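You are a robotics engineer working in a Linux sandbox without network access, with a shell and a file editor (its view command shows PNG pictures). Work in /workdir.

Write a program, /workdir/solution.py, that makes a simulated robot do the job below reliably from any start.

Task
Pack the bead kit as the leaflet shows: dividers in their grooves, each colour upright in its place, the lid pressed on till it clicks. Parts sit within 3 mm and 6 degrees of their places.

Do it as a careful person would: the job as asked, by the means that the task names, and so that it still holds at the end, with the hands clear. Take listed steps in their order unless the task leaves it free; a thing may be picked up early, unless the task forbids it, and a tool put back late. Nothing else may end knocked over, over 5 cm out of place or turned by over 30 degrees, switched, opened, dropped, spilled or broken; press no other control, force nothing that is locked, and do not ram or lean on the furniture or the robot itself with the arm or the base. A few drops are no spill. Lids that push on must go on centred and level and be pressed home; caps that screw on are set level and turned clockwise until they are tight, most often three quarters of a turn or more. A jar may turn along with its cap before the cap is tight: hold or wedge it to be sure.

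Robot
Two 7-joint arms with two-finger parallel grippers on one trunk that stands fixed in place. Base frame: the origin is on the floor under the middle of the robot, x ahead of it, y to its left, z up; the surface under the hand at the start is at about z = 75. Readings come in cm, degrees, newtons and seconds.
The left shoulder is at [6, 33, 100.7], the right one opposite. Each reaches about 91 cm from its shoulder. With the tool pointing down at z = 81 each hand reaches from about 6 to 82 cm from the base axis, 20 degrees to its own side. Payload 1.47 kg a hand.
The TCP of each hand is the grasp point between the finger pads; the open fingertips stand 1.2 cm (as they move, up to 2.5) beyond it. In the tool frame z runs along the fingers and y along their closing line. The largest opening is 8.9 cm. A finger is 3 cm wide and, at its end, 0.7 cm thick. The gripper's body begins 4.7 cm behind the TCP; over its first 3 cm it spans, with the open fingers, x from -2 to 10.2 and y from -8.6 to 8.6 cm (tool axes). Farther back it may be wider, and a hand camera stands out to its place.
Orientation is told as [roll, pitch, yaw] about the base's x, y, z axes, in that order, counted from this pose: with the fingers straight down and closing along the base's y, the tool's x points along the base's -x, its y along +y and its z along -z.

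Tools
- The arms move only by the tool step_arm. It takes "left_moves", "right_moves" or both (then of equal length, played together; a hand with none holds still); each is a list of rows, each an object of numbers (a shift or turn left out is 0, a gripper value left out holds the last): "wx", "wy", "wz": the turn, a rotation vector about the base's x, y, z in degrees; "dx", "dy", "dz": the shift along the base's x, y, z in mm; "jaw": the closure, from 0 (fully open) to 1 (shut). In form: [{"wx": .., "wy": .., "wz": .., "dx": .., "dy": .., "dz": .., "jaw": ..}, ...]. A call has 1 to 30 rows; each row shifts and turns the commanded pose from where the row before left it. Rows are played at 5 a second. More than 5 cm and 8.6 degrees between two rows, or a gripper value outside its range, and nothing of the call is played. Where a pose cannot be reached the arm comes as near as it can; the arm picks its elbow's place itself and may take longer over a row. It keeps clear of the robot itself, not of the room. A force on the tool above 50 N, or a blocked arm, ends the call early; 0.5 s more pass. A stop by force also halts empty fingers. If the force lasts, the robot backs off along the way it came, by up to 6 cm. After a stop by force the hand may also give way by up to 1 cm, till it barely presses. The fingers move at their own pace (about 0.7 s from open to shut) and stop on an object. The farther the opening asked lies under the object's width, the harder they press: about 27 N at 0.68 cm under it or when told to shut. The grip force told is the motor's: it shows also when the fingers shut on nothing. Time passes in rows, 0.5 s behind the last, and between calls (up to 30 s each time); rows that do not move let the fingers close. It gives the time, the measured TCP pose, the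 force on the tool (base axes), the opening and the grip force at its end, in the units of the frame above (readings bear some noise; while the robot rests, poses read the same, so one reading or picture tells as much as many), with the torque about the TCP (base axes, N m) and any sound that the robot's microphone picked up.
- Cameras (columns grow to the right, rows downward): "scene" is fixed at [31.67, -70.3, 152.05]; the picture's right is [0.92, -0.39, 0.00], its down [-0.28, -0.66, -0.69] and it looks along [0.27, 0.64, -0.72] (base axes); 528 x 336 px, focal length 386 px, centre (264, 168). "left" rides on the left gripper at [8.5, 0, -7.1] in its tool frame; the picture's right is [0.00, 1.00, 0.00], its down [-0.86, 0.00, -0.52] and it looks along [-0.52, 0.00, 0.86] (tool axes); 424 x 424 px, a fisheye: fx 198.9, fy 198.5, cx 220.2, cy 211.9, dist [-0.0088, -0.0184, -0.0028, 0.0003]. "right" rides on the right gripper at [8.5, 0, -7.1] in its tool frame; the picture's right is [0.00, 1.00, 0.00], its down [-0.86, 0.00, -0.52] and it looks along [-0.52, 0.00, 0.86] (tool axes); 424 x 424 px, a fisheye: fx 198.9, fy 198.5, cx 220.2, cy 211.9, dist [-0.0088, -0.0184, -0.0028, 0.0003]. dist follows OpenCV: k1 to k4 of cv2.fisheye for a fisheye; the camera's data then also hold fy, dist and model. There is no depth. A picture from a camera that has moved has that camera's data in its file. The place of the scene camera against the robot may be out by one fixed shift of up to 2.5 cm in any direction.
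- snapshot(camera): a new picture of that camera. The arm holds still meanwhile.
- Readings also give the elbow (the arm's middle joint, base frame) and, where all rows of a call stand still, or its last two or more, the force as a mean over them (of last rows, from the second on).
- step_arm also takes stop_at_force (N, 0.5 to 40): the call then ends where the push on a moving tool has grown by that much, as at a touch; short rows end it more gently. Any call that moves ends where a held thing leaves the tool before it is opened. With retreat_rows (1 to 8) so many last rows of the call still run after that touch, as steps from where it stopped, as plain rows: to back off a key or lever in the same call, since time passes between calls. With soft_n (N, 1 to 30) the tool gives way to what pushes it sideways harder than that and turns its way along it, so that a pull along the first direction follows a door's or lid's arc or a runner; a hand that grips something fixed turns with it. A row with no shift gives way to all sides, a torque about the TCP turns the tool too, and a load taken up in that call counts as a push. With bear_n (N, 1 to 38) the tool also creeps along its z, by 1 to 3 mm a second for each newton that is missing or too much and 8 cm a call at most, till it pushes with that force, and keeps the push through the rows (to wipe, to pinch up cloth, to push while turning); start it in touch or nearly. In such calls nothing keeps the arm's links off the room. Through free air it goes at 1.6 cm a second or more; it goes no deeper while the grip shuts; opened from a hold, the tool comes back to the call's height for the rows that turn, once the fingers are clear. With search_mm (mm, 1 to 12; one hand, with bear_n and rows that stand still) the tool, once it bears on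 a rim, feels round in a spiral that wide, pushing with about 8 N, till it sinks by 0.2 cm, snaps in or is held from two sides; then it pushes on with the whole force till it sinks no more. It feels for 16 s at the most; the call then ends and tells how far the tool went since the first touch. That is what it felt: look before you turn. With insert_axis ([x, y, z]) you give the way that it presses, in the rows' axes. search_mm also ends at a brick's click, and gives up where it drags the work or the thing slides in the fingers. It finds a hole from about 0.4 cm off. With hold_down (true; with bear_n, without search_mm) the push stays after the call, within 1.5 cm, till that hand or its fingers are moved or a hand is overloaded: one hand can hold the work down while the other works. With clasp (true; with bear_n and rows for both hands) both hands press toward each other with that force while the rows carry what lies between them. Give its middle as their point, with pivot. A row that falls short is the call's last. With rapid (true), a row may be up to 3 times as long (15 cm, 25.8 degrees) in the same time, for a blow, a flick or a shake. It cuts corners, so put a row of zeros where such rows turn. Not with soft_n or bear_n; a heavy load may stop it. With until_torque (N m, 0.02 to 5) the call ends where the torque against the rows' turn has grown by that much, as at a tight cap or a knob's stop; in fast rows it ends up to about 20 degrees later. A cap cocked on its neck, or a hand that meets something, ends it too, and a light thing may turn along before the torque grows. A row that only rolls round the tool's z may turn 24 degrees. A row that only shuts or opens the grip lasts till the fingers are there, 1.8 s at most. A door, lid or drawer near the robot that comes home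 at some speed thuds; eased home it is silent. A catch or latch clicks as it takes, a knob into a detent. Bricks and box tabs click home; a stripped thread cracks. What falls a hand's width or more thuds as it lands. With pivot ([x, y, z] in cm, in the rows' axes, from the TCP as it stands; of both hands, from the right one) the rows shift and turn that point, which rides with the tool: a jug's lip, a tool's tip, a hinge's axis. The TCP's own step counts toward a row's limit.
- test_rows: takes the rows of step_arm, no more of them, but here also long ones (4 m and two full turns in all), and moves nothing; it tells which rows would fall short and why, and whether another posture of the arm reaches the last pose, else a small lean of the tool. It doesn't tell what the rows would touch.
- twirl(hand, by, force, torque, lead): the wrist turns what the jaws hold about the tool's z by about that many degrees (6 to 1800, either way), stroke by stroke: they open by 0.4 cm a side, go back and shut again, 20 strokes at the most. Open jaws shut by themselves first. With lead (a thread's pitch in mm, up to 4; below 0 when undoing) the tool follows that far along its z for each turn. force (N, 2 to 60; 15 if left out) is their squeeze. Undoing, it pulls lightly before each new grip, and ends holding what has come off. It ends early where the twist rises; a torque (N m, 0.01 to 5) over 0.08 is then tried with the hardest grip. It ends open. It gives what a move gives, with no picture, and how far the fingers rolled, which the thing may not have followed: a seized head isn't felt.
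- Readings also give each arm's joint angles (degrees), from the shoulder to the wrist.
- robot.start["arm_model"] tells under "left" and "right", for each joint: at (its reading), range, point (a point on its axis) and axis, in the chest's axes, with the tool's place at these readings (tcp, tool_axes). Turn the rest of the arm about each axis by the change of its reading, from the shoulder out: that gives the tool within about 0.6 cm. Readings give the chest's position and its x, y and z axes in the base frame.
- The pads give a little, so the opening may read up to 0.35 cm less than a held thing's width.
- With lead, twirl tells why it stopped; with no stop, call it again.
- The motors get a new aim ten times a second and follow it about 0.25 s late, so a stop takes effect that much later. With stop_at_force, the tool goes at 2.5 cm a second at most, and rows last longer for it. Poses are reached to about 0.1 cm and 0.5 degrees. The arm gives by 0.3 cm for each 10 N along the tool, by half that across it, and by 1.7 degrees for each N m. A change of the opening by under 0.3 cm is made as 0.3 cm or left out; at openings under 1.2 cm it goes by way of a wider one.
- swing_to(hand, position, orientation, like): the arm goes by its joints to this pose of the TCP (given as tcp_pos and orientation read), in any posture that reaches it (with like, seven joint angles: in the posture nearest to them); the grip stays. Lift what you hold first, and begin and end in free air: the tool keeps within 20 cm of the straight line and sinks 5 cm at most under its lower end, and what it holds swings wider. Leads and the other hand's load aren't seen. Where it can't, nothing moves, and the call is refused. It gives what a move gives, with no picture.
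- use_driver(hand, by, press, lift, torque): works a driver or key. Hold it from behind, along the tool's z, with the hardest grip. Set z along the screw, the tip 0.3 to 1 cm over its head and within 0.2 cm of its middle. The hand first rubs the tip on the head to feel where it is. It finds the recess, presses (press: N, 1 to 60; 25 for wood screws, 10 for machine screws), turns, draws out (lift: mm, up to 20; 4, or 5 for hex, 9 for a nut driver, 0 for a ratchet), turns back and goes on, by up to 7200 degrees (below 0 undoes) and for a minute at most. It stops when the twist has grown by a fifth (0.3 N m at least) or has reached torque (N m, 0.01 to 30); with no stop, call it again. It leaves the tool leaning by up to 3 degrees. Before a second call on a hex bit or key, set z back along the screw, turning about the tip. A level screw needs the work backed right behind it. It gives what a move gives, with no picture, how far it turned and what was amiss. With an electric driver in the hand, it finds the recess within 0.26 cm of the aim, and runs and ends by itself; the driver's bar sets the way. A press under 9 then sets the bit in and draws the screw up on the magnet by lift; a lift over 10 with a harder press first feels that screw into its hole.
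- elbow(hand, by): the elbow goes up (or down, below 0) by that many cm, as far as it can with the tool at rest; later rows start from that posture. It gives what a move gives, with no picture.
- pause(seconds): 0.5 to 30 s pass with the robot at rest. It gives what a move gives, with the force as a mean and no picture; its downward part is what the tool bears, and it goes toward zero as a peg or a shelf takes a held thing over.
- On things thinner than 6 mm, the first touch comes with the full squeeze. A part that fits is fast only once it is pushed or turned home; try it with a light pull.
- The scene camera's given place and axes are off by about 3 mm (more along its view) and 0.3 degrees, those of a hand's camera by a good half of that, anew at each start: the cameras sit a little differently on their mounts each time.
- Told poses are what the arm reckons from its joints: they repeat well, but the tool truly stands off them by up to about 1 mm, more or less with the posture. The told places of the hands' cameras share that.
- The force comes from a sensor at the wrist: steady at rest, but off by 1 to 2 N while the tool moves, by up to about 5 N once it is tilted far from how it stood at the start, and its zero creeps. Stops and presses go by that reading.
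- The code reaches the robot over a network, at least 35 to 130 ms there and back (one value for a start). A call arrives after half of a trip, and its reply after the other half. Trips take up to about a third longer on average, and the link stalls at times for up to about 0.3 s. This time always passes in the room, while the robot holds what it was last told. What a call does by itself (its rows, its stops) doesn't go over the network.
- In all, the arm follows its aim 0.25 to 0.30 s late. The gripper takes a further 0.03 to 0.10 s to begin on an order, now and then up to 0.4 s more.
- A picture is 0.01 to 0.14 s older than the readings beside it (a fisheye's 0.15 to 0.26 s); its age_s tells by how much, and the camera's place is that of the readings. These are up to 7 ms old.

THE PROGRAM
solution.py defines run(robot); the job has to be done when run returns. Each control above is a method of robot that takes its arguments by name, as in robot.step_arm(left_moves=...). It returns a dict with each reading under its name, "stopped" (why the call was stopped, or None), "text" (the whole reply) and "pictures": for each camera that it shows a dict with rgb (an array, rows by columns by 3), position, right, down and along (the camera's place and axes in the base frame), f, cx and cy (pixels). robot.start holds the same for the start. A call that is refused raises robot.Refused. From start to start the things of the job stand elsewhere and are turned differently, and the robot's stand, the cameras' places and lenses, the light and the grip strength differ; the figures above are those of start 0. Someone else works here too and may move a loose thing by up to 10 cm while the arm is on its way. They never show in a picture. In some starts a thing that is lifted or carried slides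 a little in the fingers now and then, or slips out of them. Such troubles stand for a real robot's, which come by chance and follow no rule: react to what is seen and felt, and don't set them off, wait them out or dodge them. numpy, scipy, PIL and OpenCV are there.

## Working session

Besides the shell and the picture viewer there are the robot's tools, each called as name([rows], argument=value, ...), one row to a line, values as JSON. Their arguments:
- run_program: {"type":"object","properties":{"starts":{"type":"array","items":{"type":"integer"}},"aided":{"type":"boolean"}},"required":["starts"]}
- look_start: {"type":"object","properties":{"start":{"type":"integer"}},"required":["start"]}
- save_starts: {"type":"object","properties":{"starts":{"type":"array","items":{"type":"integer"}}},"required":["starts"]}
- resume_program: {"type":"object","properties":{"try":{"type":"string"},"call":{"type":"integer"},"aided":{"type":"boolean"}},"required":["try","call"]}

Start 0 reads:
time_s: 0.0
left_tcp_pos: [45.52, 8.43, 101.89]
left_orientation: [0.0, 0.0, 0.1]
left_wrist_force: [0.0, 0.0, 0.0]
left_moment: [0.0, 0.0, 0.0]
left_opening: 8.88
left_grip_force: 0.0
left_joint angles: [27.8, -2.5, 4.0, 111.1, 0.2, 71.3, -148.2]
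left_elbow: [9.3, 30.8, 130.21]
right_tcp_pos: [41.67, -20.27, 107.01]
right_orientation: [0.0, -0.1, 0.0]
right_wrist_force: [0.0, 0.0, 0.0]
right_moment: [0.0, 0.0, 0.0]
right_opening: 8.88
right_grip_force: 0.1
right_joint angles: [80.3, -31.6, -46.1, 118.6, -22.3, 84.9, -139.1]
right_elbow: [7.71, -45.7, 127.59]
chest position: [0.0, 0.02, 100.7]
chest axes: [[1.0, 0.0004, 0.0], [-0.0004, 1.0, 0.0], [0.0, 0.0, 1.0]]
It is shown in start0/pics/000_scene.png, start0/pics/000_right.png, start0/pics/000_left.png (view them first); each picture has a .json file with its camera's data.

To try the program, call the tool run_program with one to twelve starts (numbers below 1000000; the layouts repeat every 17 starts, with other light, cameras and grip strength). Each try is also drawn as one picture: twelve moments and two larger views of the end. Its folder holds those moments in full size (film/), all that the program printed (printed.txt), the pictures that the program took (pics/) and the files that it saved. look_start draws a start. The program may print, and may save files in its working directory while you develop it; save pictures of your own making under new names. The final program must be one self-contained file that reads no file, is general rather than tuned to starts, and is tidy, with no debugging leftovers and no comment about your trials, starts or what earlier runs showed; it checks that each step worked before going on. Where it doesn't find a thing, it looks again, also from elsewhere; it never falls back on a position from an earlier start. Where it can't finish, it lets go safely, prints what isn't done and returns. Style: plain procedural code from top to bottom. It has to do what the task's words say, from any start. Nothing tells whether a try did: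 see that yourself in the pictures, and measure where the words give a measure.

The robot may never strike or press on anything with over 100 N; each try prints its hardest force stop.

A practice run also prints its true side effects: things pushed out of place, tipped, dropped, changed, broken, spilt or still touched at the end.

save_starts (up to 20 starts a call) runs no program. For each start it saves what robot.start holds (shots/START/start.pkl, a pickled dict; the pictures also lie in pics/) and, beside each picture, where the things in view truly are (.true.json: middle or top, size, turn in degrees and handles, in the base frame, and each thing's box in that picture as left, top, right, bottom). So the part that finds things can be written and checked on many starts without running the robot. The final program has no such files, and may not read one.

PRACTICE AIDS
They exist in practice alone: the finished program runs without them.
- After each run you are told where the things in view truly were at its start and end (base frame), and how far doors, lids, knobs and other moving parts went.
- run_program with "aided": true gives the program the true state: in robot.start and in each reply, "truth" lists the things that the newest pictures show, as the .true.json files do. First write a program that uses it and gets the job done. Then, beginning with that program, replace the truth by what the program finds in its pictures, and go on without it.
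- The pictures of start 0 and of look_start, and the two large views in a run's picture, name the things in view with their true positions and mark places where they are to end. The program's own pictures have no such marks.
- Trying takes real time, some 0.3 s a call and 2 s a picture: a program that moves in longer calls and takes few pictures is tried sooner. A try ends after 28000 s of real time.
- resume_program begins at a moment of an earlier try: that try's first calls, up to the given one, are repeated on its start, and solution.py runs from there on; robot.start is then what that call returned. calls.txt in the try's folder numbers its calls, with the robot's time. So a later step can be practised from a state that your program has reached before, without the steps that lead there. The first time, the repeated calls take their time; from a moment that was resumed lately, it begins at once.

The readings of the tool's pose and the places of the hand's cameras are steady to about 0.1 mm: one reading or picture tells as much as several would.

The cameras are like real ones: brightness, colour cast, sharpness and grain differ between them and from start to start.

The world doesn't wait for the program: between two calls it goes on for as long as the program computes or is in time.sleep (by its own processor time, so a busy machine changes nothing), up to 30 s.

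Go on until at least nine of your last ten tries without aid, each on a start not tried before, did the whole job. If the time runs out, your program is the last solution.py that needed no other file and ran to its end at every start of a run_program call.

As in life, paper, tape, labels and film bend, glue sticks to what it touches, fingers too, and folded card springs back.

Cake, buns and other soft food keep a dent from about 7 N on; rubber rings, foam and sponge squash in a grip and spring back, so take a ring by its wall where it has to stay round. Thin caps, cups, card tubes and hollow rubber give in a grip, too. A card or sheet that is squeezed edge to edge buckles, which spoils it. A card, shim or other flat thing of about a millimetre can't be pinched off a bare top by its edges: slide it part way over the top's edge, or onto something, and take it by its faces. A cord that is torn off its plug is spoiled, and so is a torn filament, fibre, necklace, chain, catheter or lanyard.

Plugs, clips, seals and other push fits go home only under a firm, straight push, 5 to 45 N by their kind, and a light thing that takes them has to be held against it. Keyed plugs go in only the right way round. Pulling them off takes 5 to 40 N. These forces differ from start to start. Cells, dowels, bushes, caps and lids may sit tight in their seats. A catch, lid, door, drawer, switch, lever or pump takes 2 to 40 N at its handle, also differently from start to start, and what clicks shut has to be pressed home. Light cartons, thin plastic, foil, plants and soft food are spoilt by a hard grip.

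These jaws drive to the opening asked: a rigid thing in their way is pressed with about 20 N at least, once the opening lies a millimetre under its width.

```bash
cd /workdir; ls -laR . | head -50; cat start0/pics/*.json; nproc; free -g; python3 -c "import cv2, scipy, numpy; print(cv2.__version__, scipy.__version__, numpy.__version__)"
```

```text
.:
total 16
drwxr-xr-x  4 agent agent 4096 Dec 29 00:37 .
drwxr-xr-x 22 root  root  4096 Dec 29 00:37 ..
drwxr-xr-x  2 agent agent 4096 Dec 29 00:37 pics
drwxr-xr-x  3 agent agent 4096 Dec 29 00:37 start0

./pics:
total 8
drwxr-xr-x 2 agent agent 4096 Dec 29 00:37 .
drwxr-xr-x 4 agent agent 4096 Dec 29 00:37 ..

./start0:
total 12
drwxr-xr-x 3 agent agent 4096 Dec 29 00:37 .
drwxr-xr-x 4 agent agent 4096 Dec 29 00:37 ..
drwxr-xr-x 2 agent agent 4096 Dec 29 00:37 pics

./start0/pics:
total 816
drwxr-xr-x 2 agent agent   4096 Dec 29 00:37 .
drwxr-xr-x 3 agent agent   4096 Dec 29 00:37 ..
-rw-r--r-- 1 agent agent    271 Jan  1  1970 000_left.json
-rw-r--r-- 1 agent agent 281268 Jan  1  1970 000_left.png
-rw-r--r-- 1 agent agent    273 Jan  1  1970 000_right.json
-rw-r--r-- 1 agent agent 267943 Jan  1  1970 000_right.png
-rw-r--r-- 1 agent agent    195 Jan  1  1970 000_scene.json
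-rw-r--r-- 1 agent agent 259945 Jan  1  1970 000_scene.png
{"position": [36.96, 8.45, 108.97], "right": [-0.0016, 1.0, -0.0008], "down": [0.8562, 0.0018, 0.5166], "along": [0.5166, 0.0002, -0.8562], "f": 198.9, "cx": 220.2, "cy": 211.9, "fy": 198.5, "dist": [-0.0088, -0.0184, -0.0028, 0.0003], "model": "fisheye", "age_s": 0.206}{"position": [33.05, -20.25, 114.0], "right": [-0.0001, 1.0, -0.0007], "down": [0.8561, 0.0004, 0.5168], "along": [0.5168, -0.0005, -0.8561], "f": 198.9, "cx": 220.2, "cy": 211.9, "fy": 198.5, "dist": [-0.0088, -0.0184, -0.0028, 0.0003], "model": "fisheye", "age_s": 0.183}{"position": [31.67, -70.3, 152.05], "right": [0.9215, -0.3883, 0.0], "down": [-0.2801, -0.6648, -0.6925], "along": [0.2689, 0.6381, -0.7215], "f": 385.6, "cx": 264.0, "cy": 168.0, "age_s": 0.05}2
               total        used        free      shared  buff/cache   available
Mem:               3           0           3           0           0           3
Swap:              0           0           0
4.12.0 1.16.1 2.3.5
```

View /workdir/start0/pics/000_scene.png

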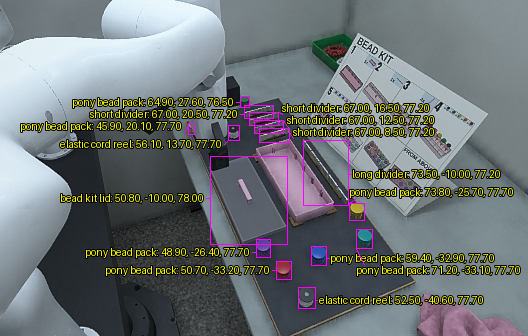

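View /workdir/start0/pics/000_right.png

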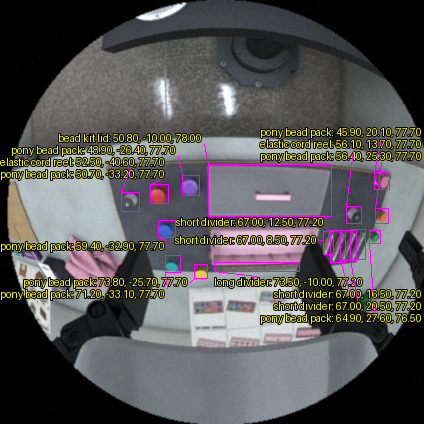

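View /workdir/start0/pics/000_left.png

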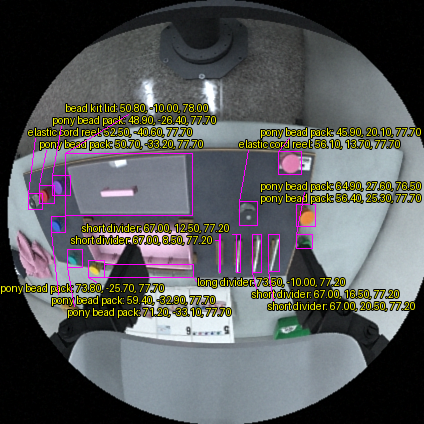

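save_starts(starts=[0,1,2,3,4,5,6,7,8,9,10,11,12,13,14,15,16])

```text
shots/0: start.pkl, pics/000_scene.true.json, pics/000_right.true.json, pics/000_left.true.json
shots/1: start.pkl, pics/000_scene.true.json, pics/000_right.true.json, pics/000_left.true.json
shots/2: start.pkl, pics/000_scene.true.json, pics/000_right.true.json, pics/000_left.true.json
shots/3: start.pkl, pics/000_scene.true.json, pics/000_right.true.json, pics/000_left.true.json
shots/4: start.pkl, pics/000_scene.true.json, pics/000_right.true.json, pics/000_left.true.json
shots/5: start.pkl, pics/000_scene.true.json, pics/000_right.true.json, pics/000_left.true.json
shots/6: start.pkl, pics/000_scene.true.json, pics/000_right.true.json, pics/000_left.true.json
shots/7: start.pkl, pics/000_scene.true.json, pics/000_right.true.json, pics/000_left.true.json
shots/8: start.pkl, pics/000_scene.true.json, pics/000_right.true.json, pics/000_left.true.json
shots/9: start.pkl, pics/000_scene.true.json, pics/000_right.true.json, pics/000_left.true.json
shots/10: start.pkl, pics/000_scene.true.json, pics/000_right.true.json, pics/000_left.true.json
shots/11: start.pkl, pics/000_scene.true.json, pics/000_right.true.json, pics/000_left.true.json
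shots/12: start.pkl, pics/000_scene.true.json, pics/000_right.true.json, pics/000_left.true.json
shots/13: start.pkl, pics/000_scene.true.json, pics/000_right.true.json, pics/000_left.true.json
shots/14: start.pkl, pics/000_scene.true.json, pics/000_right.true.json, pics/000_left.true.json
shots/15: start.pkl, pics/000_scene.true.json, pics/000_right.true.json, pics/000_left.true.json
shots/16: start.pkl, pics/000_scene.true.json, pics/000_right.true.json, pics/000_left.true.json
```

look_start(start=1)

```text
time_s: 0.0
left_tcp_pos: [38.27, 8.3, 107.54]
left_orientation: [0.0, 0.0, 0.0]
left_wrist_force: [0.0, 0.0, 0.0]
left_moment: [0.0, 0.0, 0.0]
left_opening: 8.87
left_grip_force: 0.3
left_joint angles: [37.8, -14.0, -0.3, 113.8, -0.1, 80.2, -142.5]
left_elbow: [4.41, 34.29, 130.4]
right_tcp_pos: [42.65, -31.01, 103.66]
right_orientation: [0.0, 0.0, 0.0]
right_wrist_force: [0.0, 0.0, 0.0]
right_moment: [0.0, 0.0, 0.0]
right_opening: 8.87
right_grip_force: 0.0
right_joint angles: [63.5, -35.3, -46.7, 125.7, -25.2, 81.1, -153.2]
right_elbow: [3.19, -47.2, 126.69]
chest position: [-0.01, -0.0, 100.69]
chest axes: [[1.0, 0.0004, 0.0], [-0.0004, 1.0, 0.0], [0.0, 0.0, 1.0]]
pictures: runs/002_start1/pics/000_scene.png, runs/002_start1/pics/000_right.png, runs/002_start1/pics/000_left.png
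```

```bash
cd /workdir; cat shots/0/pics/000_scene.true.json; echo; cat shots/0/pics/000_left.true.json; echo; python3 -c "
import pickle
s=pickle.load(open('shots/0/start.pkl','rb'))
for k,v in s.items():
    if k=='pictures':
        for c,p in v.items(): print(c,{a:(b if a!='rgb' else b.shape) for a,b in p.items()})
    else: print(k,v)
"; ls -R shots/0 runs
```

```text
{"time_s": 0.0, "things": [{"name": "long divider", "centre": [73.5, -10.0, 77.2], "size": [24.4, 0.2, 2.0], "yaw": -90.0, "tilt": 0, "foot_top_z": [76.2, 78.2], "box": [303, 140, 348, 205]}, {"name": "short divider", "centre": [67.0, 8.5, 77.2], "size": [9.7, 0.2, 2.0], "yaw": 0.0, "tilt": 0, "foot_top_z": [76.2, 78.2], "box": [259, 128, 289, 142]}, {"name": "short divider", "centre": [67.0, 12.5, 77.2], "size": [9.7, 0.2, 2.0], "yaw": 0.0, "tilt": 0, "foot_top_z": [76.2, 78.2], "box": [254, 120, 283, 133]}, {"name": "short divider", "centre": [67.0, 16.5, 77.2], "size": [9.7, 0.2, 2.0], "yaw": 0.0, "tilt": 0, "foot_top_z": [76.2, 78.2], "box": [249, 112, 278, 125]}, {"name": "short divider", "centre": [67.0, 20.5, 77.2], "size": [9.7, 0.2, 2.0], "yaw": 0.0, "tilt": 0, "foot_top_z": [76.2, 78.2], "box": [244, 105, 273, 118]}, {"name": "pony bead pack", "centre": [50.7, -33.2, 77.7], "size": [3.2, 3.2, 3.0], "yaw": 13.0, "tilt": 0, "foot_top_z": [76.2, 79.2], "box": [276, 261, 291, 279]}, {"name": "pony bead pack", "centre": [56.4, 25.3, 77.7], "size": [3.2, 3.2, 3.0], "yaw": 141.0, "tilt": 0, "foot_top_z": [76.2, 79.2]}, {"name": "pony bead pack", "centre": [73.8, -25.7, 77.7], "size": [3.2, 3.2, 3.0], "yaw": 146.0, "tilt": 0, "foot_top_z": [76.2, 79.2], "box": [349, 203, 364, 220]}, {"name": "pony bead pack", "centre": [64.9, 27.6, 76.5], "size": [3.2, 3.2, 3.0], "yaw": 128.0, "tilt": 0, "foot_top_z":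 [75.0, 78.0], "box": [240, 96, 249, 107]}, {"name": "elastic cord reel", "centre": [52.5, -40.6, 77.7], "size": [3.2, 3.2, 3.0], "yaw": 134.0, "tilt": 0, "foot_top_z": [76.2, 79.2], "box": [298, 287, 315, 308]}, {"name": "elastic cord reel", "centre": [56.1, 13.7, 77.7], "size": [3.2, 3.2, 3.0], "yaw": -167.0, "tilt": 0, "foot_top_z": [76.2, 79.2], "box": [228, 125, 239, 140]}, {"name": "pony bead pack", "centre": [45.9, 20.1, 77.7], "size": [3.2, 3.2, 3.0], "yaw": -163.0, "tilt": 0, "foot_top_z": [76.2, 79.2], "box": [188, 123, 194, 134]}, {"name": "pony bead pack", "centre": [48.9, -26.4, 77.7], "size": [3.2, 3.2, 3.0], "yaw": -17.0, "tilt": 0, "foot_top_z": [76.2, 79.2], "box": [256, 239, 270, 257]}, {"name": "pony bead pack", "centre": [59.4, -32.9, 77.7], "size": [3.2, 3.2, 3.0], "yaw": -128.0, "tilt": 0, "foot_top_z": [76.2, 79.2], "box": [311, 246, 326, 265]}, {"name": "pony bead pack", "centre": [71.2, -33.1, 77.7], "size": [3.2, 3.2, 3.0], "yaw": -84.0, "tilt": 0, "foot_top_z": [76.2, 79.2], "box": [356, 229, 372, 248]}, {"name": "bead kit lid", "centre": [50.8, -10.0, 78.0], "size": [25.8, 11.1, 3.6], "yaw": -90.0, "tilt": 0, "foot_top_z": [76.2, 79.8], "box": [209, 156, 286, 244]}]}
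{"time_s": 0.0, "things": [{"name": "long divider", "centre": [73.5, -10.0, 77.2], "size": [24.4, 0.2, 2.0], "yaw": -90.0, "tilt": 0, "foot_top_z": [76.2, 78.2], "box": [104, 264, 193, 277]}, {"name": "short divider", "centre": [67.0, 8.5, 77.2], "size": [9.7, 0.2, 2.0], "yaw": 0.0, "tilt": 0, "foot_top_z": [76.2, 78.2], "box": [219, 234, 220, 272]}, {"name": "short divider", "centre": [67.0, 12.5, 77.2], "size": [9.7, 0.2, 2.0], "yaw": 0.0, "tilt": 0, "foot_top_z": [76.2, 78.2], "box": [236, 234, 240, 272]}, {"name": "short divider", "centre": [67.0, 16.5, 77.2], "size": [9.7, 0.2, 2.0], "yaw": 0.0, "tilt": 0, "foot_top_z": [76.2, 78.2], "box": [252, 234, 261, 272]}, {"name": "short divider", "centre": [67.0, 20.5, 77.2], "size": [9.7, 0.2, 2.0], "yaw": 0.0, "tilt": 0, "foot_top_z": [76.2, 78.2], "box": [268, 234, 279, 271]}, {"name": "pony bead pack", "centre": [50.7, -33.2, 77.7], "size": [3.2, 3.2, 3.0], "yaw": 13.0, "tilt": 0, "foot_top_z": [76.2, 79.2], "box": [39, 185, 54, 203]}, {"name": "pony bead pack", "centre": [56.4, 25.3, 77.7], "size": [3.2, 3.2, 3.0], "yaw": 141.0, "tilt": 0, "foot_top_z": [76.2, 79.2], "box": [296, 204, 315, 226]}, {"name": "pony bead pack", "centre": [73.8, -25.7, 77.7], "size": [3.2, 3.2, 3.0], "yaw": 146.0, "tilt": 0, "foot_top_z": [76.2, 79.2], "box": [88, 260, 104, 277]}, {"name": "pony bead pack", "centre": [64.9, 27.6, 76.5], "size": [3.2, 3.2, 3.0], "yaw": 128.0, "tilt": 0, "foot_top_z": [75.0, 78.0], "box": [296, 234, 312, 248]}, {"name": "elastic cord reel", "centre": [52.5, -40.6, 77.7], "size": [3.2, 3.2, 3.0], "yaw": 134.0, "tilt": 0, "foot_top_z": [76.2, 79.2], "box": [28, 193, 42, 209]}, {"name": "elastic cord reel", "centre": [56.1, 13.7, 77.7], "size": [3.2, 3.2, 3.0], "yaw": -167.0, "tilt": 0, "foot_top_z": [76.2, 79.2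], "box": [239, 201, 257, 225]}, {"name": "pony bead pack", "centre": [45.9, 20.1, 77.7], "size": [3.2, 3.2, 3.0], "yaw": -163.0, "tilt": 0, "foot_top_z": [76.2, 79.2], "box": [278, 151, 301, 174]}, {"name": "pony bead pack", "centre": [48.9, -26.4, 77.7], "size": [3.2, 3.2, 3.0], "yaw": -17.0, "tilt": 0, "foot_top_z": [76.2, 79.2], "box": [52, 175, 70, 195]}, {"name": "pony bead pack", "centre": [59.4, -32.9, 77.7], "size": [3.2, 3.2, 3.0], "yaw": -128.0, "tilt": 0, "foot_top_z": [76.2, 79.2], "box": [51, 216, 65, 232]}, {"name": "pony bead pack", "centre": [71.2, -33.1, 77.7], "size": [3.2, 3.2, 3.0], "yaw": -84.0, "tilt": 0, "foot_top_z": [76.2, 79.2], "box": [67, 249, 82, 267]}, {"name": "bead kit lid", "centre": [50.8, -10.0, 78.0], "size": [25.8, 11.1, 3.6], "yaw": -90.0, "tilt": 0, "foot_top_z": [76.2, 79.8], "box": [65, 153, 192, 215]}]}
stopped None
text time_s: 0.0
left_tcp_pos: [45.52, 8.43, 101.89]
left_orientation: [0.0, 0.0, 0.1]
left_wrist_force: [0.0, 0.0, 0.0]
left_moment: [0.0, 0.0, 0.0]
left_opening: 8.88
left_grip_force: 0.0
left_joint angles: [27.8, -2.5, 4.0, 111.1, 0.2, 71.3, -148.2]
left_elbow: [9.3, 30.8, 130.21]
right_tcp_pos: [41.67, -20.27, 107.01]
right_orientation: [0.0, -0.1, 0.0]
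right_wrist_force: [0.0, 0.0, 0.0]
right_moment: [0.0, 0.0, 0.0]
right_opening: 8.88
right_grip_force: 0.1
right_joint angles: [80.3, -31.6, -46.1, 118.6, -22.3, 84.9, -139.1]
right_elbow: [7.71, -45.7, 127.59]
chest position: [0.0, 0.02, 100.7]
chest axes: [[1.0, 0.0004, 0.0], [-0.0004, 1.0, 0.0], [0.0, 0.0, 1.0]]
time_s 0.0
left_tcp_pos [45.52, 8.43, 101.89]
left_orientation [0.0, 0.0, 0.1]
left_wrist_force [0.0, 0.0, 0.0]
left_moment [0.0, 0.0, 0.0]
left_opening 8.88
left_grip_force 0.0
left_joint angles [27.8, -2.5, 4.0, 111.1, 0.2, 71.3, -148.2]
left_elbow [9.3, 30.8, 130.21]
right_tcp_pos [41.67, -20.27, 107.01]
right_orientation [0.0, -0.1, 0.0]
right_wrist_force [0.0, 0.0, 0.0]
right_moment [0.0, 0.0, 0.0]
right_opening 8.88
right_grip_force 0.1
right_joint angles [80.3, -31.6, -46.1, 118.6, -22.3, 84.9, -139.1]
right_elbow [7.71, -45.7, 127.59]
chest position [0.0, 0.02, 100.7]
chest axes [[1.0, 0.0004, 0.0], [-0.0004, 1.0, 0.0], [0.0, 0.0, 1.0]]
scene {'position': array([ 31.67, -70.3 , 152.05]), 'right': array([ 0.9215, -0.3883,  0.    ]), 'down': array([-0.2801, -0.6648, -0.6925]), 'along': array([ 0.2689,  0.6381, -0.7215]), 'f': 385.6, 'cx': 264.0, 'cy': 168.0, 'age_s': 0.05, 'rgb': (336, 528, 3)}
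right {'position': array([ 33.05, -20.25, 114.  ]), 'right': array([-1.e-04,  1.e+00, -7.e-04]), 'down': array([8.561e-01, 4.000e-04, 5.168e-01]), 'along': array([ 5.168e-01, -5.000e-04, -8.561e-01]), 'f': 198.9, 'cx': 220.2, 'cy': 211.9, 'fy': 198.5, 'dist': array([-0.0088, -0.0184, -0.0028,  0.0003]), 'model': 'fisheye', 'age_s': 0.183, 'rgb': (424, 424, 3)}
left {'position': array([ 36.96,   8.45, 108.97]), 'right': array([-1.6e-03,  1.0e+00, -8.0e-04]), 'down': array([0.8562, 0.0018, 0.5166]), 'along': array([ 5.166e-01,  2.000e-04, -8.562e-01]), 'f': 198.9, 'cx': 220.2, 'cy': 211.9, 'fy': 198.5, 'dist': array([-0.0088, -0.0184, -0.0028,  0.0003]), 'model': 'fisheye', 'age_s': 0.206, 'rgb': (424, 424, 3)}
arm_model {'left': {'at': [27.81, -2.48, 3.98, 111.15, 0.17, 71.27, -148.23], 'range': [[-175.0, 175.0], [-116.0, 118.0], [-175.0, 175.0], [-3.0, 181.0], [-175.0, 175.0], [-95.0, 178.0], [-175.0, 175.0]], 'point': [[6.0, 33.0, 0.0], [6.0, 33.0, 0.0], [4.88, 33.59, 29.27], [9.34, 30.83, 29.5], [39.03, 12.44, 25.87], [39.03, 12.44, 25.87], [45.51, 8.44, 16.18]], 'axis': [[0.0, 0.0, -1.0], [0.4665, 0.8845, 0.0], [0.0383, -0.0202, -0.9991], [0.5267, 0.85, 0.003], [-0.8058, 0.4982, 0.3202], [0.5259, 0.8505, 0.0002], [-0.0009, 0.0003, 1.0]], 'slides': [False, False, False, False, False, False, False], 'tcp': [45.52, 8.44, 1.2], 'tool_axes': [[-1.0, -0.0006, -0.0008], [-0.0006, 1.0, -0.0003], [0.0009, -0.0003, -1.0]]}, 'right': {'at': [80.26, -31.61, -46.11, 118.56, -22.34, 84.91, -139.12], 'range': [[-175.0, 175.0], [-116.0, 118.0], [-175.0, 175.0], [-3.0, 181.0], [-175.0, 175.0], [-95.0, 178.0], [-175.0, 175.0]], 'point': [[6.0, -33.0, 0.0], [6.0, -33.0, 0.0], [3.4, -48.14, 24.95], [7.66, -45.72, 26.86], [35.88, -25.24, 30.99], [35.88, -25.24, 30.99], [41.64, -20.27, 21.3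]], 'axis': [[0.0, 0.0, 1.0], [-0.9856, 0.1691, 0.0], [-0.0886, -0.5166, 0.8516], [-0.5795, 0.7222, 0.3778], [0.754, 0.651, -0.088], [-0.6536, 0.7568, -0.0009], [0.0011, -0.0003, -1.0]], 'slides': [False, False, False, False, False, False, False], 'tcp': [41.66, -20.28, 6.32], 'tool_axes': [[-1.0, 0.0012, -0.0011], [0.0012, 1.0, -0.0003], [0.0011, -0.0003, -1.0]]}}
runs:
002_start1

runs/002_start1:
pics

runs/002_start1/pics:
000_left.json
000_left.png
000_right.json
000_right.png
000_scene.json
000_scene.png

shots/0:
pics
start.pkl

shots/0/pics:
000_left.json
000_left.png
000_left.true.json
000_right.json
000_right.png
000_right.true.json
000_scene.json
000_scene.png
000_scene.true.json
```

```bash
cd /workdir; mkdir -p tmp; python3 -c "
import cv2, numpy as np
ims=[cv2.imread(f'shots/{i}/pics/000_scene.png') for i in range(17)]
print([i.shape for i in ims])
for k in range(3):
    sub=ims[k*6:k*6+6]
    while len(sub)<6: sub.append(np.zeros_like(ims[0]))
    cv2.imwrite(f'tmp/scenes{k}.png',np.vstack([np.hstack(sub[:3]),np.hstack(sub[3:])]))
cv2.imwrite('tmp/s0.png',cv2.resize(ims[0],None,fx=3,fy=3,interpolation=cv2.INTER_CUBIC))
"
```

```text
[(336, 528, 3), (336, 528, 3), (336, 528, 3), (336, 528, 3), (336, 528, 3), (336, 528, 3), (336, 528, 3), (336, 528, 3), (336, 528, 3), (336, 528, 3), (336, 528, 3), (336, 528, 3), (336, 528, 3), (336, 528, 3), (336, 528, 3), (336, 528, 3), (336, 528, 3)]
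```

View /workdir/tmp/s0.png

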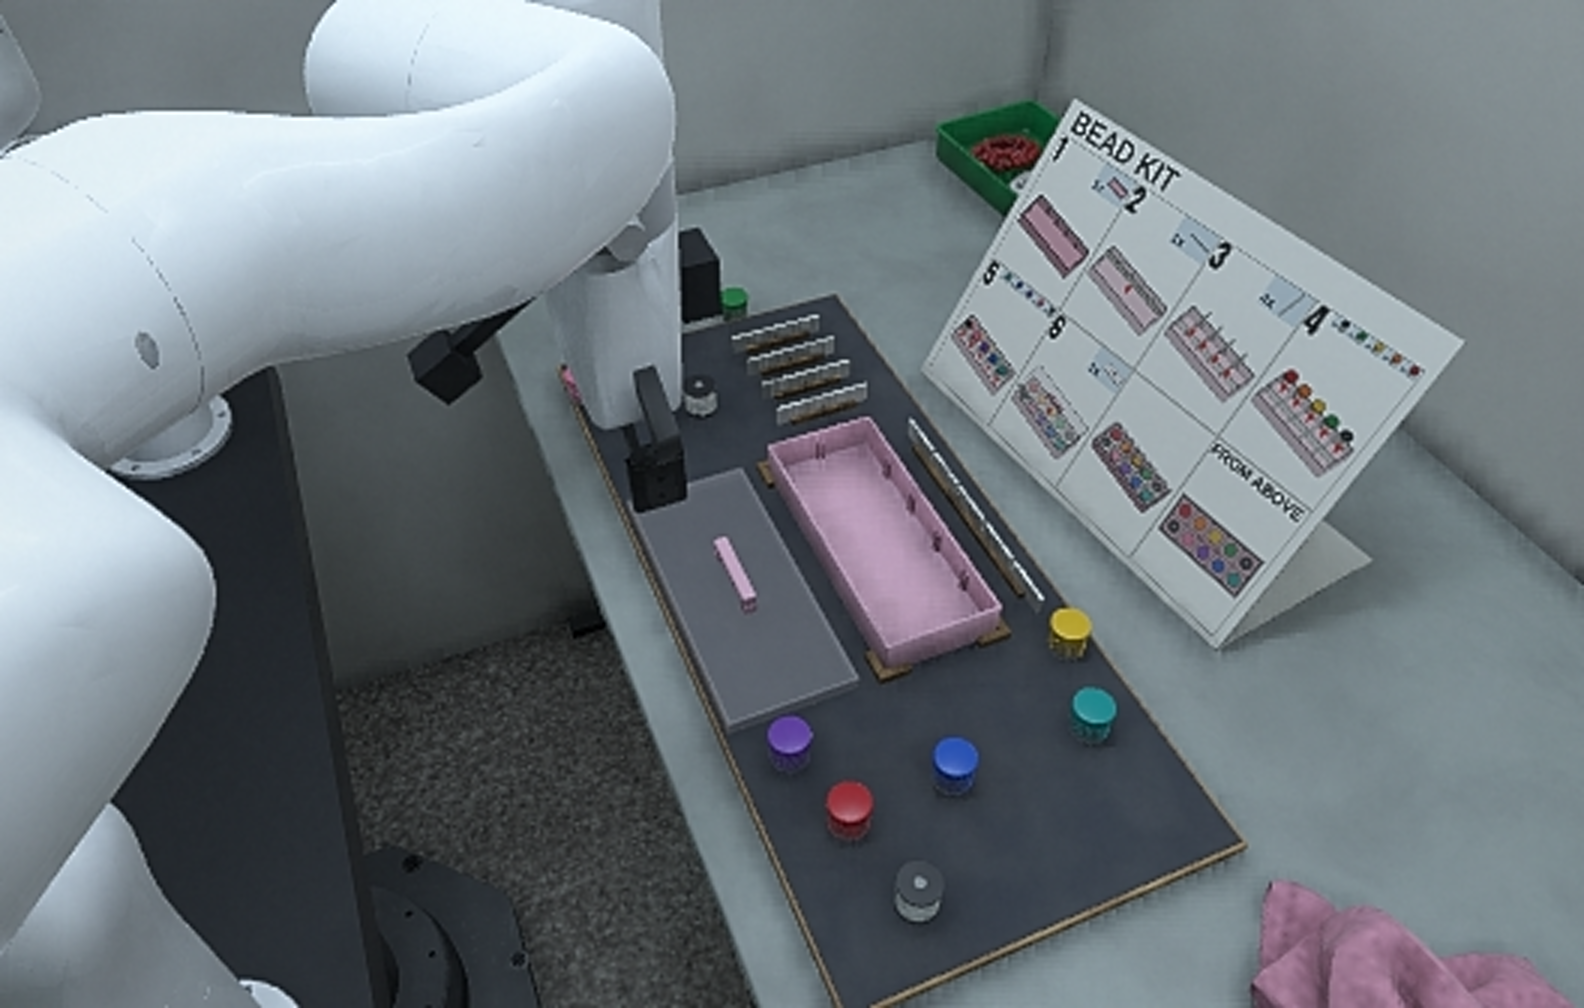

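View /workdir/tmp/scenes0.png

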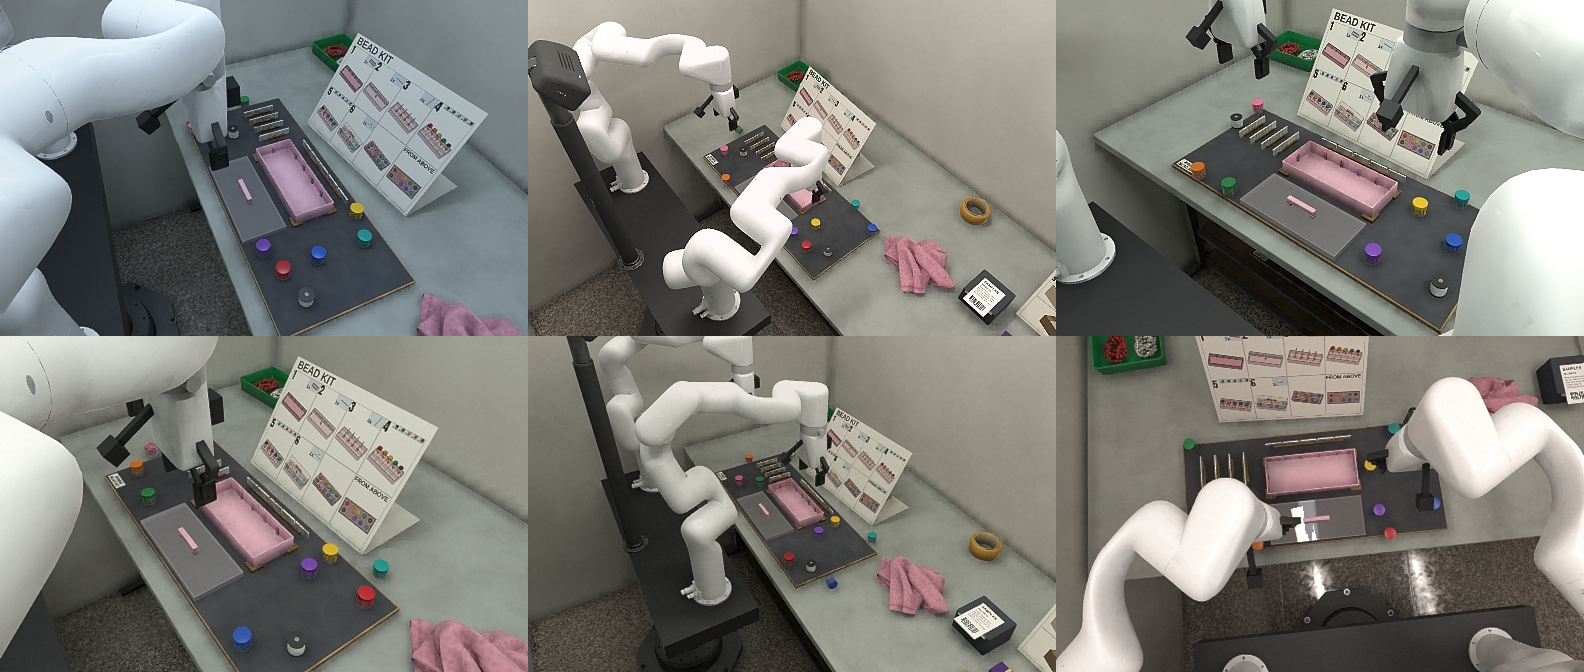

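```bash
cd /workdir; python3 -c "
import json,pickle
for i in range(17):
    th={}
    for c in ['scene','left','right']:
        for t in json.load(open(f'shots/{i}/pics/000_{c}.true.json'))['things']:
            th[(t['name'],tuple(t['centre']))]=t
    s=pickle.load(open(f'shots/{i}/start.pkl','rb'))
    print(i,'L',s['left_tcp_pos'],'R',s['right_tcp_pos'], 'cam',s['pictures']['scene']['position'], s['pictures']['left']['f'],s['pictures']['left']['cx'],s['pictures']['left']['cy'])
    by={}
    for (n,c),t in th.items():
        by.setdefault(n,[]).append((c,t['yaw'],t['tilt']) if 'pack' not in n and 'reel' not in n else c)
    for n in by: print('   ',n,by[n])
"
```

```text
0 L [45.52, 8.43, 101.89] R [41.67, -20.27, 107.01] cam [ 31.67 -70.3  152.05] 198.9 220.2 211.9
    long divider [((73.5, -10.0, 77.2), -90.0, 0)]
    short divider [((67.0, 8.5, 77.2), 0.0, 0), ((67.0, 12.5, 77.2), 0.0, 0), ((67.0, 16.5, 77.2), 0.0, 0), ((67.0, 20.5, 77.2), 0.0, 0)]
    pony bead pack [(50.7, -33.2, 77.7), (56.4, 25.3, 77.7), (73.8, -25.7, 77.7), (64.9, 27.6, 76.5), (45.9, 20.1, 77.7), (48.9, -26.4, 77.7), (59.4, -32.9, 77.7), (71.2, -33.1, 77.7)]
    elastic cord reel [(52.5, -40.6, 77.7), (56.1, 13.7, 77.7)]
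    bead kit lid [((50.8, -10.0, 78.0), -90.0, 0)]
1 L [38.27, 8.3, 107.54] R [42.65, -31.01, 103.66] cam [ -18.96 -100.54  215.55] 198.9 220.2 211.9
    long divider [((63.5, -10.0, 77.2), -90.0, 0)]
    short divider [((57.0, 8.5, 77.2), 0.0, 0), ((57.0, 12.5, 77.2), 0.0, 0), ((57.0, 16.5, 77.2), 0.0, 0), ((57.0, 20.5, 77.2), 0.0, 0)]
    pony bead pack [(40.1, -35.3, 77.7), (34.7, 8.1, 77.7), (48.8, -30.1, 77.7), (55.1, 29.3, 76.6), (42.8, 21.9, 77.7), (40.2, -28.0, 77.7), (63.4, -44.4, 77.7), (66.3, -32.6, 77.7)]
    elastic cord reel [(45.0, -41.3, 77.7), (48.6, 16.4, 77.7)]
    bead kit lid [((40.8, -10.0, 78.0), -90.0, 0)]
2 L [42.01, 19.33, 106.93] R [43.14, -16.73, 106.28] cam [-10.61 -39.95 146.8 ] 198.9 220.2 211.9
    long divider [((63.5, 5.0, 77.2), -90.0, 0)]
    short divider [((57.0, 23.5, 77.2), 0.0, 0), ((57.0, 27.5, 77.2), 0.0, 0), ((57.0, 31.5, 77.2), 0.0, 0), ((57.0, 35.5, 77.2), 0.0, 0)]
    pony bead pack [(60.4, -29.1, 77.7), (35.8, 32.1, 77.7), (57.2, -14.2, 77.7), (36.5, 22.5, 77.7), (64.6, 40.8, 77.7), (40.2, -13.4, 77.7), (52.1, -24.4, 77.7), (65.1, -20.2, 77.7)]
    elastic cord reel [(41.6, -26.8, 77.7), (55.8, 40.0, 77.7)]
    bead kit lid [((40.8, 5.0, 78.0), -90.0, 0)]
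3 L [44.54, 12.61, 104.3] R [41.69, -20.09, 106.62] cam [ 21.32 -67.27 143.73] 198.9 220.2 211.9
    long divider [((68.5, -5.0, 77.2), -90.0, 0)]
    short divider [((62.0, 13.5, 77.2), 0.0, 0), ((62.0, 17.5, 77.2), 0.0, 0), ((62.0, 21.5, 77.2), 0.0, 0), ((62.0, 25.5, 77.2), 0.0, 0)]
    pony bead pack [(66.8, -36.2, 77.7), (47.3, 27.0, 77.7), (68.6, -24.0, 77.7), (45.2, 14.5, 77.7), (54.4, 34.7, 76.6), (62.5, -24.7, 77.7), (43.0, -30.6, 77.7), (75.0, -32.4, 76.5)]
    elastic cord reel [(50.1, -36.6, 77.7), (66.4, 33.4, 76.5)]
    bead kit lid [((45.8, -5.0, 78.0), -90.0, 0)]
4 L [38.37, 7.86, 111.15] R [41.93, -33.08, 107.71] cam [ -17.39 -131.89  186.52] 198.9 220.2 211.9
    long divider [((58.5, -10.0, 77.2), -90.0, 0)]
    short divider [((52.0, 8.5, 77.2), 0.0, 0), ((52.0, 12.5, 77.2), 0.0, 0), ((52.0, 16.5, 77.2), 0.0, 0), ((52.0, 20.5, 77.2), 0.0, 0)]
    pony bead pack [(32.6, -35.7, 77.7), (47.0, 28.2, 76.5), (56.3, -27.0, 77.7), (43.1, 8.8, 77.7), (36.0, 13.5, 77.7), (48.0, -29.2, 77.7), (40.1, -50.1, 76.6), (64.1, -39.2, 76.5)]
    elastic cord reel [(37.5, -41.8, 77.7), (64.8, 22.8, 76.6)]
    bead kit lid [((35.8, -10.0, 78.0), -90.0, 0)]
5 L [40.98, 21.46, 108.43] R [50.7, -8.35, 109.81] cam [ 32.02   9.51 182.43] 198.9 220.2 211.9
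    long divider [((68.5, 10.0, 77.2), -90.0, 0)]
    short divider [((62.0, 28.5, 77.2), 0.0, 0), ((62.0, 32.5, 77.2), 0.0, 0), ((62.0, 36.5, 77.2), 0.0, 0), ((62.0, 40.5, 77.2), 0.0, 0)]
    pony bead pack [(39.8, -9.3, 77.7), (40.8, 26.4, 77.7), (59.3, -6.4, 77.7), (70.6, 43.2, 77.7), (51.0, 48.0, 76.5), (46.5, -7.2, 77.7), (46.7, -22.4, 77.7), (69.1, -14.4, 77.7)]
    elastic cord reel [(73.2, -20.9, 77.0), (43.1, 32.8, 77.7)]
    bead kit lid [((45.8, 10.0, 78.0), -90.0, 0)]
6 L [42.95, 31.72, 100.24] R [46.08, -4.25, 101.58] cam [ 12.05 -70.24 115.01] 198.9 220.2 211.9
    long divider [((58.5, 10.0, 77.2), -90.0, 0)]
    short divider [((52.0, 28.5, 77.2), 0.0, 0), ((52.0, 32.5, 77.2), 0.0, 0), ((52.0, 36.5, 77.2), 0.0, 0), ((52.0, 40.5, 77.2), 0.0, 0)]
    pony bead pack [(44.0, -27.9, 76.5), (61.1, 43.7, 77.7), (50.9, -8.7, 77.7), (29.7, 35.1, 77.7), (33.3, 43.3, 77.7), (41.6, -6.7, 77.7), (41.8, -18.3, 77.7), (60.8, -13.9, 77.7)]
    elastic cord reel [(54.1, -24.7, 77.7), (42.6, 43.6, 77.7)]
    bead kit lid [((35.8, 10.0, 78.0), -90.0, 0)]
7 L [37.33, 11.76, 111.15] R [42.39, -18.59, 105.59] cam [ 31.97  49.9  163.61] 198.9 220.2 211.9
    long divider [((63.5, 0.0, 77.2), -90.0, 0)]
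    short divider [((57.0, 18.5, 77.2), 0.0, 0), ((57.0, 22.5, 77.2), 0.0, 0), ((57.0, 26.5, 77.2), 0.0, 0), ((57.0, 30.5, 77.2), 0.0, 0)]
    pony bead pack [(47.3, -32.6, 77.7), (39.4, 16.4, 77.7), (59.4, -19.9, 77.7), (36.4, 21.7, 77.7), (70.1, 30.3, 76.6), (50.7, -16.4, 77.7), (61.8, -33.5, 77.7), (66.3, -15.5, 77.7)]
    elastic cord reel [(41.0, -27.3, 77.7), (37.5, 33.1, 77.7)]
    bead kit lid [((40.8, 0.0, 78.0), -90.0, 0)]
8 L [41.16, 21.26, 102.61] R [44.21, -13.66, 100.15] cam [ 27.37 -62.92 193.79] 198.9 220.2 211.9
    long divider [((68.5, 5.0, 77.2), -90.0, 0)]
    short divider [((62.0, 23.5, 77.2), 0.0, 0), ((62.0, 27.5, 77.2), 0.0, 0), ((62.0, 31.5, 77.2), 0.0, 0), ((62.0, 35.5, 77.2), 0.0, 0)]
    pony bead pack [(67.4, -30.0, 77.7), (58.0, 44.8, 76.6), (63.8, -15.4, 77.7), (49.7, 44.7, 76.6), (35.9, 20.7, 76.6), (56.5, -14.1, 77.7), (59.0, -22.3, 77.7), (67.3, -22.0, 77.7)]
    elastic cord reel [(48.0, -19.2, 77.7), (45.9, 29.4, 77.7)]
    bead kit lid [((45.8, 5.0, 78.0), -90.0, 0)]
9 L [43.38, 16.1, 103.08] R [36.37, -14.51, 110.28] cam [  9.15 -75.95 115.16] 198.9 220.2 211.9
    long divider [((58.5, 0.0, 77.2), -90.0, 0)]
    short divider [((52.0, 18.5, 77.2), 0.0, 0), ((52.0, 22.5, 77.2), 0.0, 0), ((52.0, 26.5, 77.2), 0.0, 0), ((52.0, 30.5, 77.2), 0.0, 0)]
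    pony bead pack [(55.5, -35.1, 77.7), (36.2, 28.0, 77.7), (46.9, -18.8, 77.7), (32.7, 34.0, 77.7), (57.6, 34.8, 77.7), (42.0, -18.5, 77.7), (36.4, -21.2, 77.7), (63.8, -29.1, 76.5)]
    elastic cord reel [(40.5, -27.1, 77.7), (30.4, 20.6, 77.7)]
    bead kit lid [((35.8, 0.0, 78.0), -90.0, 0)]
10 L [44.53, 12.6, 103.78] R [43.66, -31.55, 102.0] cam [ -3.48 -81.72 123.84] 198.9 220.2 211.9
    long divider [((63.5, -10.0, 77.2), -90.0, 0)]
    short divider [((57.0, 8.5, 77.2), 0.0, 0), ((57.0, 12.5, 77.2), 0.0, 0), ((57.0, 16.5, 77.2), 0.0, 0), ((57.0, 20.5, 77.2), 0.0, 0)]
    pony bead pack [(64.0, -44.3, 77.7), (45.2, 22.5, 77.7), (56.9, -28.6, 77.7), (60.5, 25.1, 77.7), (54.0, 28.4, 76.5), (52.0, -29.1, 77.7), (44.3, -42.7, 77.7), (65.4, -25.5, 77.7)]
    elastic cord reel [(37.5, -31.4, 77.7), (36.0, 17.0, 77.7)]
    bead kit lid [((40.8, -10.0, 78.0), -90.0, 0)]
11 L [29.84, 65.19, 105.29] R [38.27, -8.42, 110.71] cam [  -2.65 -103.75  198.18] 198.9 220.2 211.9
    long divider [((73.5, 10.0, 77.2), -90.0, 0)]
    short divider [((67.0, 28.5, 77.2), 0.0, 0), ((67.0, 32.5, 77.2), 0.0, 0), ((67.0, 36.5, 77.2), 0.0, 0), ((67.0, 40.5, 77.2), 0.0, 0)]
    pony bead pack [(75.7, -21.5, 77.7), (62.2, 45.9, 77.7), (50.3, -8.7, 77.7), (45.7, 28.2, 77.7), (75.8, 43.1, 77.7), (62.2, -8.4, 77.7), (48.4, -19.0, 77.7), (75.2, -11.2, 77.7)]
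    elastic cord reel [(59.1, -23.5, 77.7), (57.0, 40.1, 77.7)]
    bead kit lid [((47.4, 9.9, 78.0), -88.0, 0)]
12 L [38.68, 5.79, 110.91] R [41.27, -20.91, 105.86] cam [  33.82 -117.49  154.75] 198.9 220.2 211.9
    long divider [((73.5, -10.0, 77.2), -90.0, 0)]
    short divider [((67.0, 8.5, 77.2), 0.0, 0), ((67.0, 12.5, 77.2), 0.0, 0), ((67.0, 16.5, 77.2), 0.0, 0), ((67.0, 20.5, 77.2), 0.0, 0)]
    pony bead pack [(72.2, -44.0, 77.7), (55.0, 10.8, 77.7), (70.5, -28.5, 77.7), (47.1, 18.8, 77.7), (54.7, 25.1, 77.7), (59.1, -26.7, 77.7), (50.3, -32.6, 77.7), (71.0, -37.2, 77.7)]
    elastic cord reel [(53.6, -42.7, 77.7), (61.9, 25.6, 77.7)]
    bead kit lid [((50.8, -10.0, 78.0), -90.0, 0)]
13 L [41.83, 19.7, 108.66] R [42.93, -17.29, 103.13] cam [ -6.6  -83.54 224.22] 198.9 220.2 211.9
    long divider [((63.5, 0.0, 77.2), -90.0, 0)]
    short divider [((57.0, 18.5, 77.2), 0.0, 0), ((57.0, 22.5, 77.2), 0.0, 0), ((57.0, 26.5, 77.2), 0.0, 0), ((57.0, 30.5, 77.2), 0.0, 0)]
    pony bead pack [(61.2, -34.6, 77.7), (41.0, 30.9, 77.7), (62.5, -18.8, 77.7), (39.3, 18.9, 77.7), (64.0, 34.4, 77.7), (51.0, -17.2, 77.7), (70.0, -29.8, 76.6), (59.7, -28.7, 77.7)]
    elastic cord reel [(46.0, -35.5, 77.7), (49.3, 34.5, 77.7)]
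    bead kit lid [((40.8, 0.0, 78.0), -90.0, 0)]
14 L [44.57, 12.62, 102.19] R [41.56, -20.31, 107.98] cam [ 34.26 -81.69 124.58] 198.9 220.2 211.9
    long divider [((63.5, -5.0, 77.2), -90.0, 0)]
    short divider [((57.0, 13.5, 77.2), 0.0, 0), ((57.0, 17.5, 77.2), 0.0, 0), ((57.0, 21.5, 77.2), 0.0, 0), ((57.0, 25.5, 77.2), 0.0, 0)]
    pony bead pack [(49.6, -36.3, 77.7), (31.2, 26.1, 76.6), (54.3, -21.8, 77.7), (40.2, 14.3, 77.7), (42.4, 23.4, 77.7), (43.8, -21.4, 77.7), (42.0, -31.6, 77.7), (62.5, -32.5, 77.7)]
    elastic cord reel [(59.5, -38.0, 77.7), (48.2, 32.7, 77.0)]
    bead kit lid [((40.8, -5.0, 78.0), -90.0, 0)]
15 L [34.59, 18.31, 111.22] R [41.49, -20.5, 104.29] cam [ 33.13  23.34 175.78] 198.9 220.2 211.9
    long divider [((68.5, 0.0, 77.2), -90.0, 0)]
    short divider [((62.0, 18.5, 77.2), 0.0, 0), ((62.0, 22.5, 77.2), 0.0, 0), ((62.0, 26.5, 77.2), 0.0, 0), ((62.0, 30.5, 77.2), 0.0, 0)]
    pony bead pack [(43.5, -24.7, 77.7), (37.8, 26.3, 77.0), (62.7, -15.9, 77.7), (58.6, 37.7, 76.5), (48.8, 19.5, 77.7), (42.8, -19.0, 77.7), (54.6, -34.3, 77.7), (74.0, -26.2, 76.5)]
    elastic cord reel [(59.9, -23.5, 77.7), (37.8, 17.3, 77.0)]
    bead kit lid [((45.8, 0.0, 78.0), -90.0, 0)]
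16 L [42.83, 17.55, 102.38] R [36.81, -13.23, 110.33] cam [ 16.73 -61.7  152.02] 198.9 220.2 211.9
    long divider [((63.5, 0.0, 77.2), -90.0, 0)]
    short divider [((57.0, 18.5, 77.2), 0.0, 0), ((57.0, 22.5, 77.2), 0.0, 0), ((57.0, 26.5, 77.2), 0.0, 0), ((57.0, 30.5, 77.2), 0.0, 0)]
    pony bead pack [(60.5, -35.5, 77.7), (42.1, 34.7, 77.7), (46.4, -19.3, 77.7), (38.8, 23.7, 77.7), (36.5, 29.8, 77.7), (37.2, -19.8, 77.7), (45.4, -28.8, 77.7), (70.2, -24.7, 76.6)]
    elastic cord reel [(44.5, -35.6, 77.7), (35.9, 18.1, 77.7)]
    bead kit lid [((40.8, 0.0, 78.0), -90.0, 0)]
```

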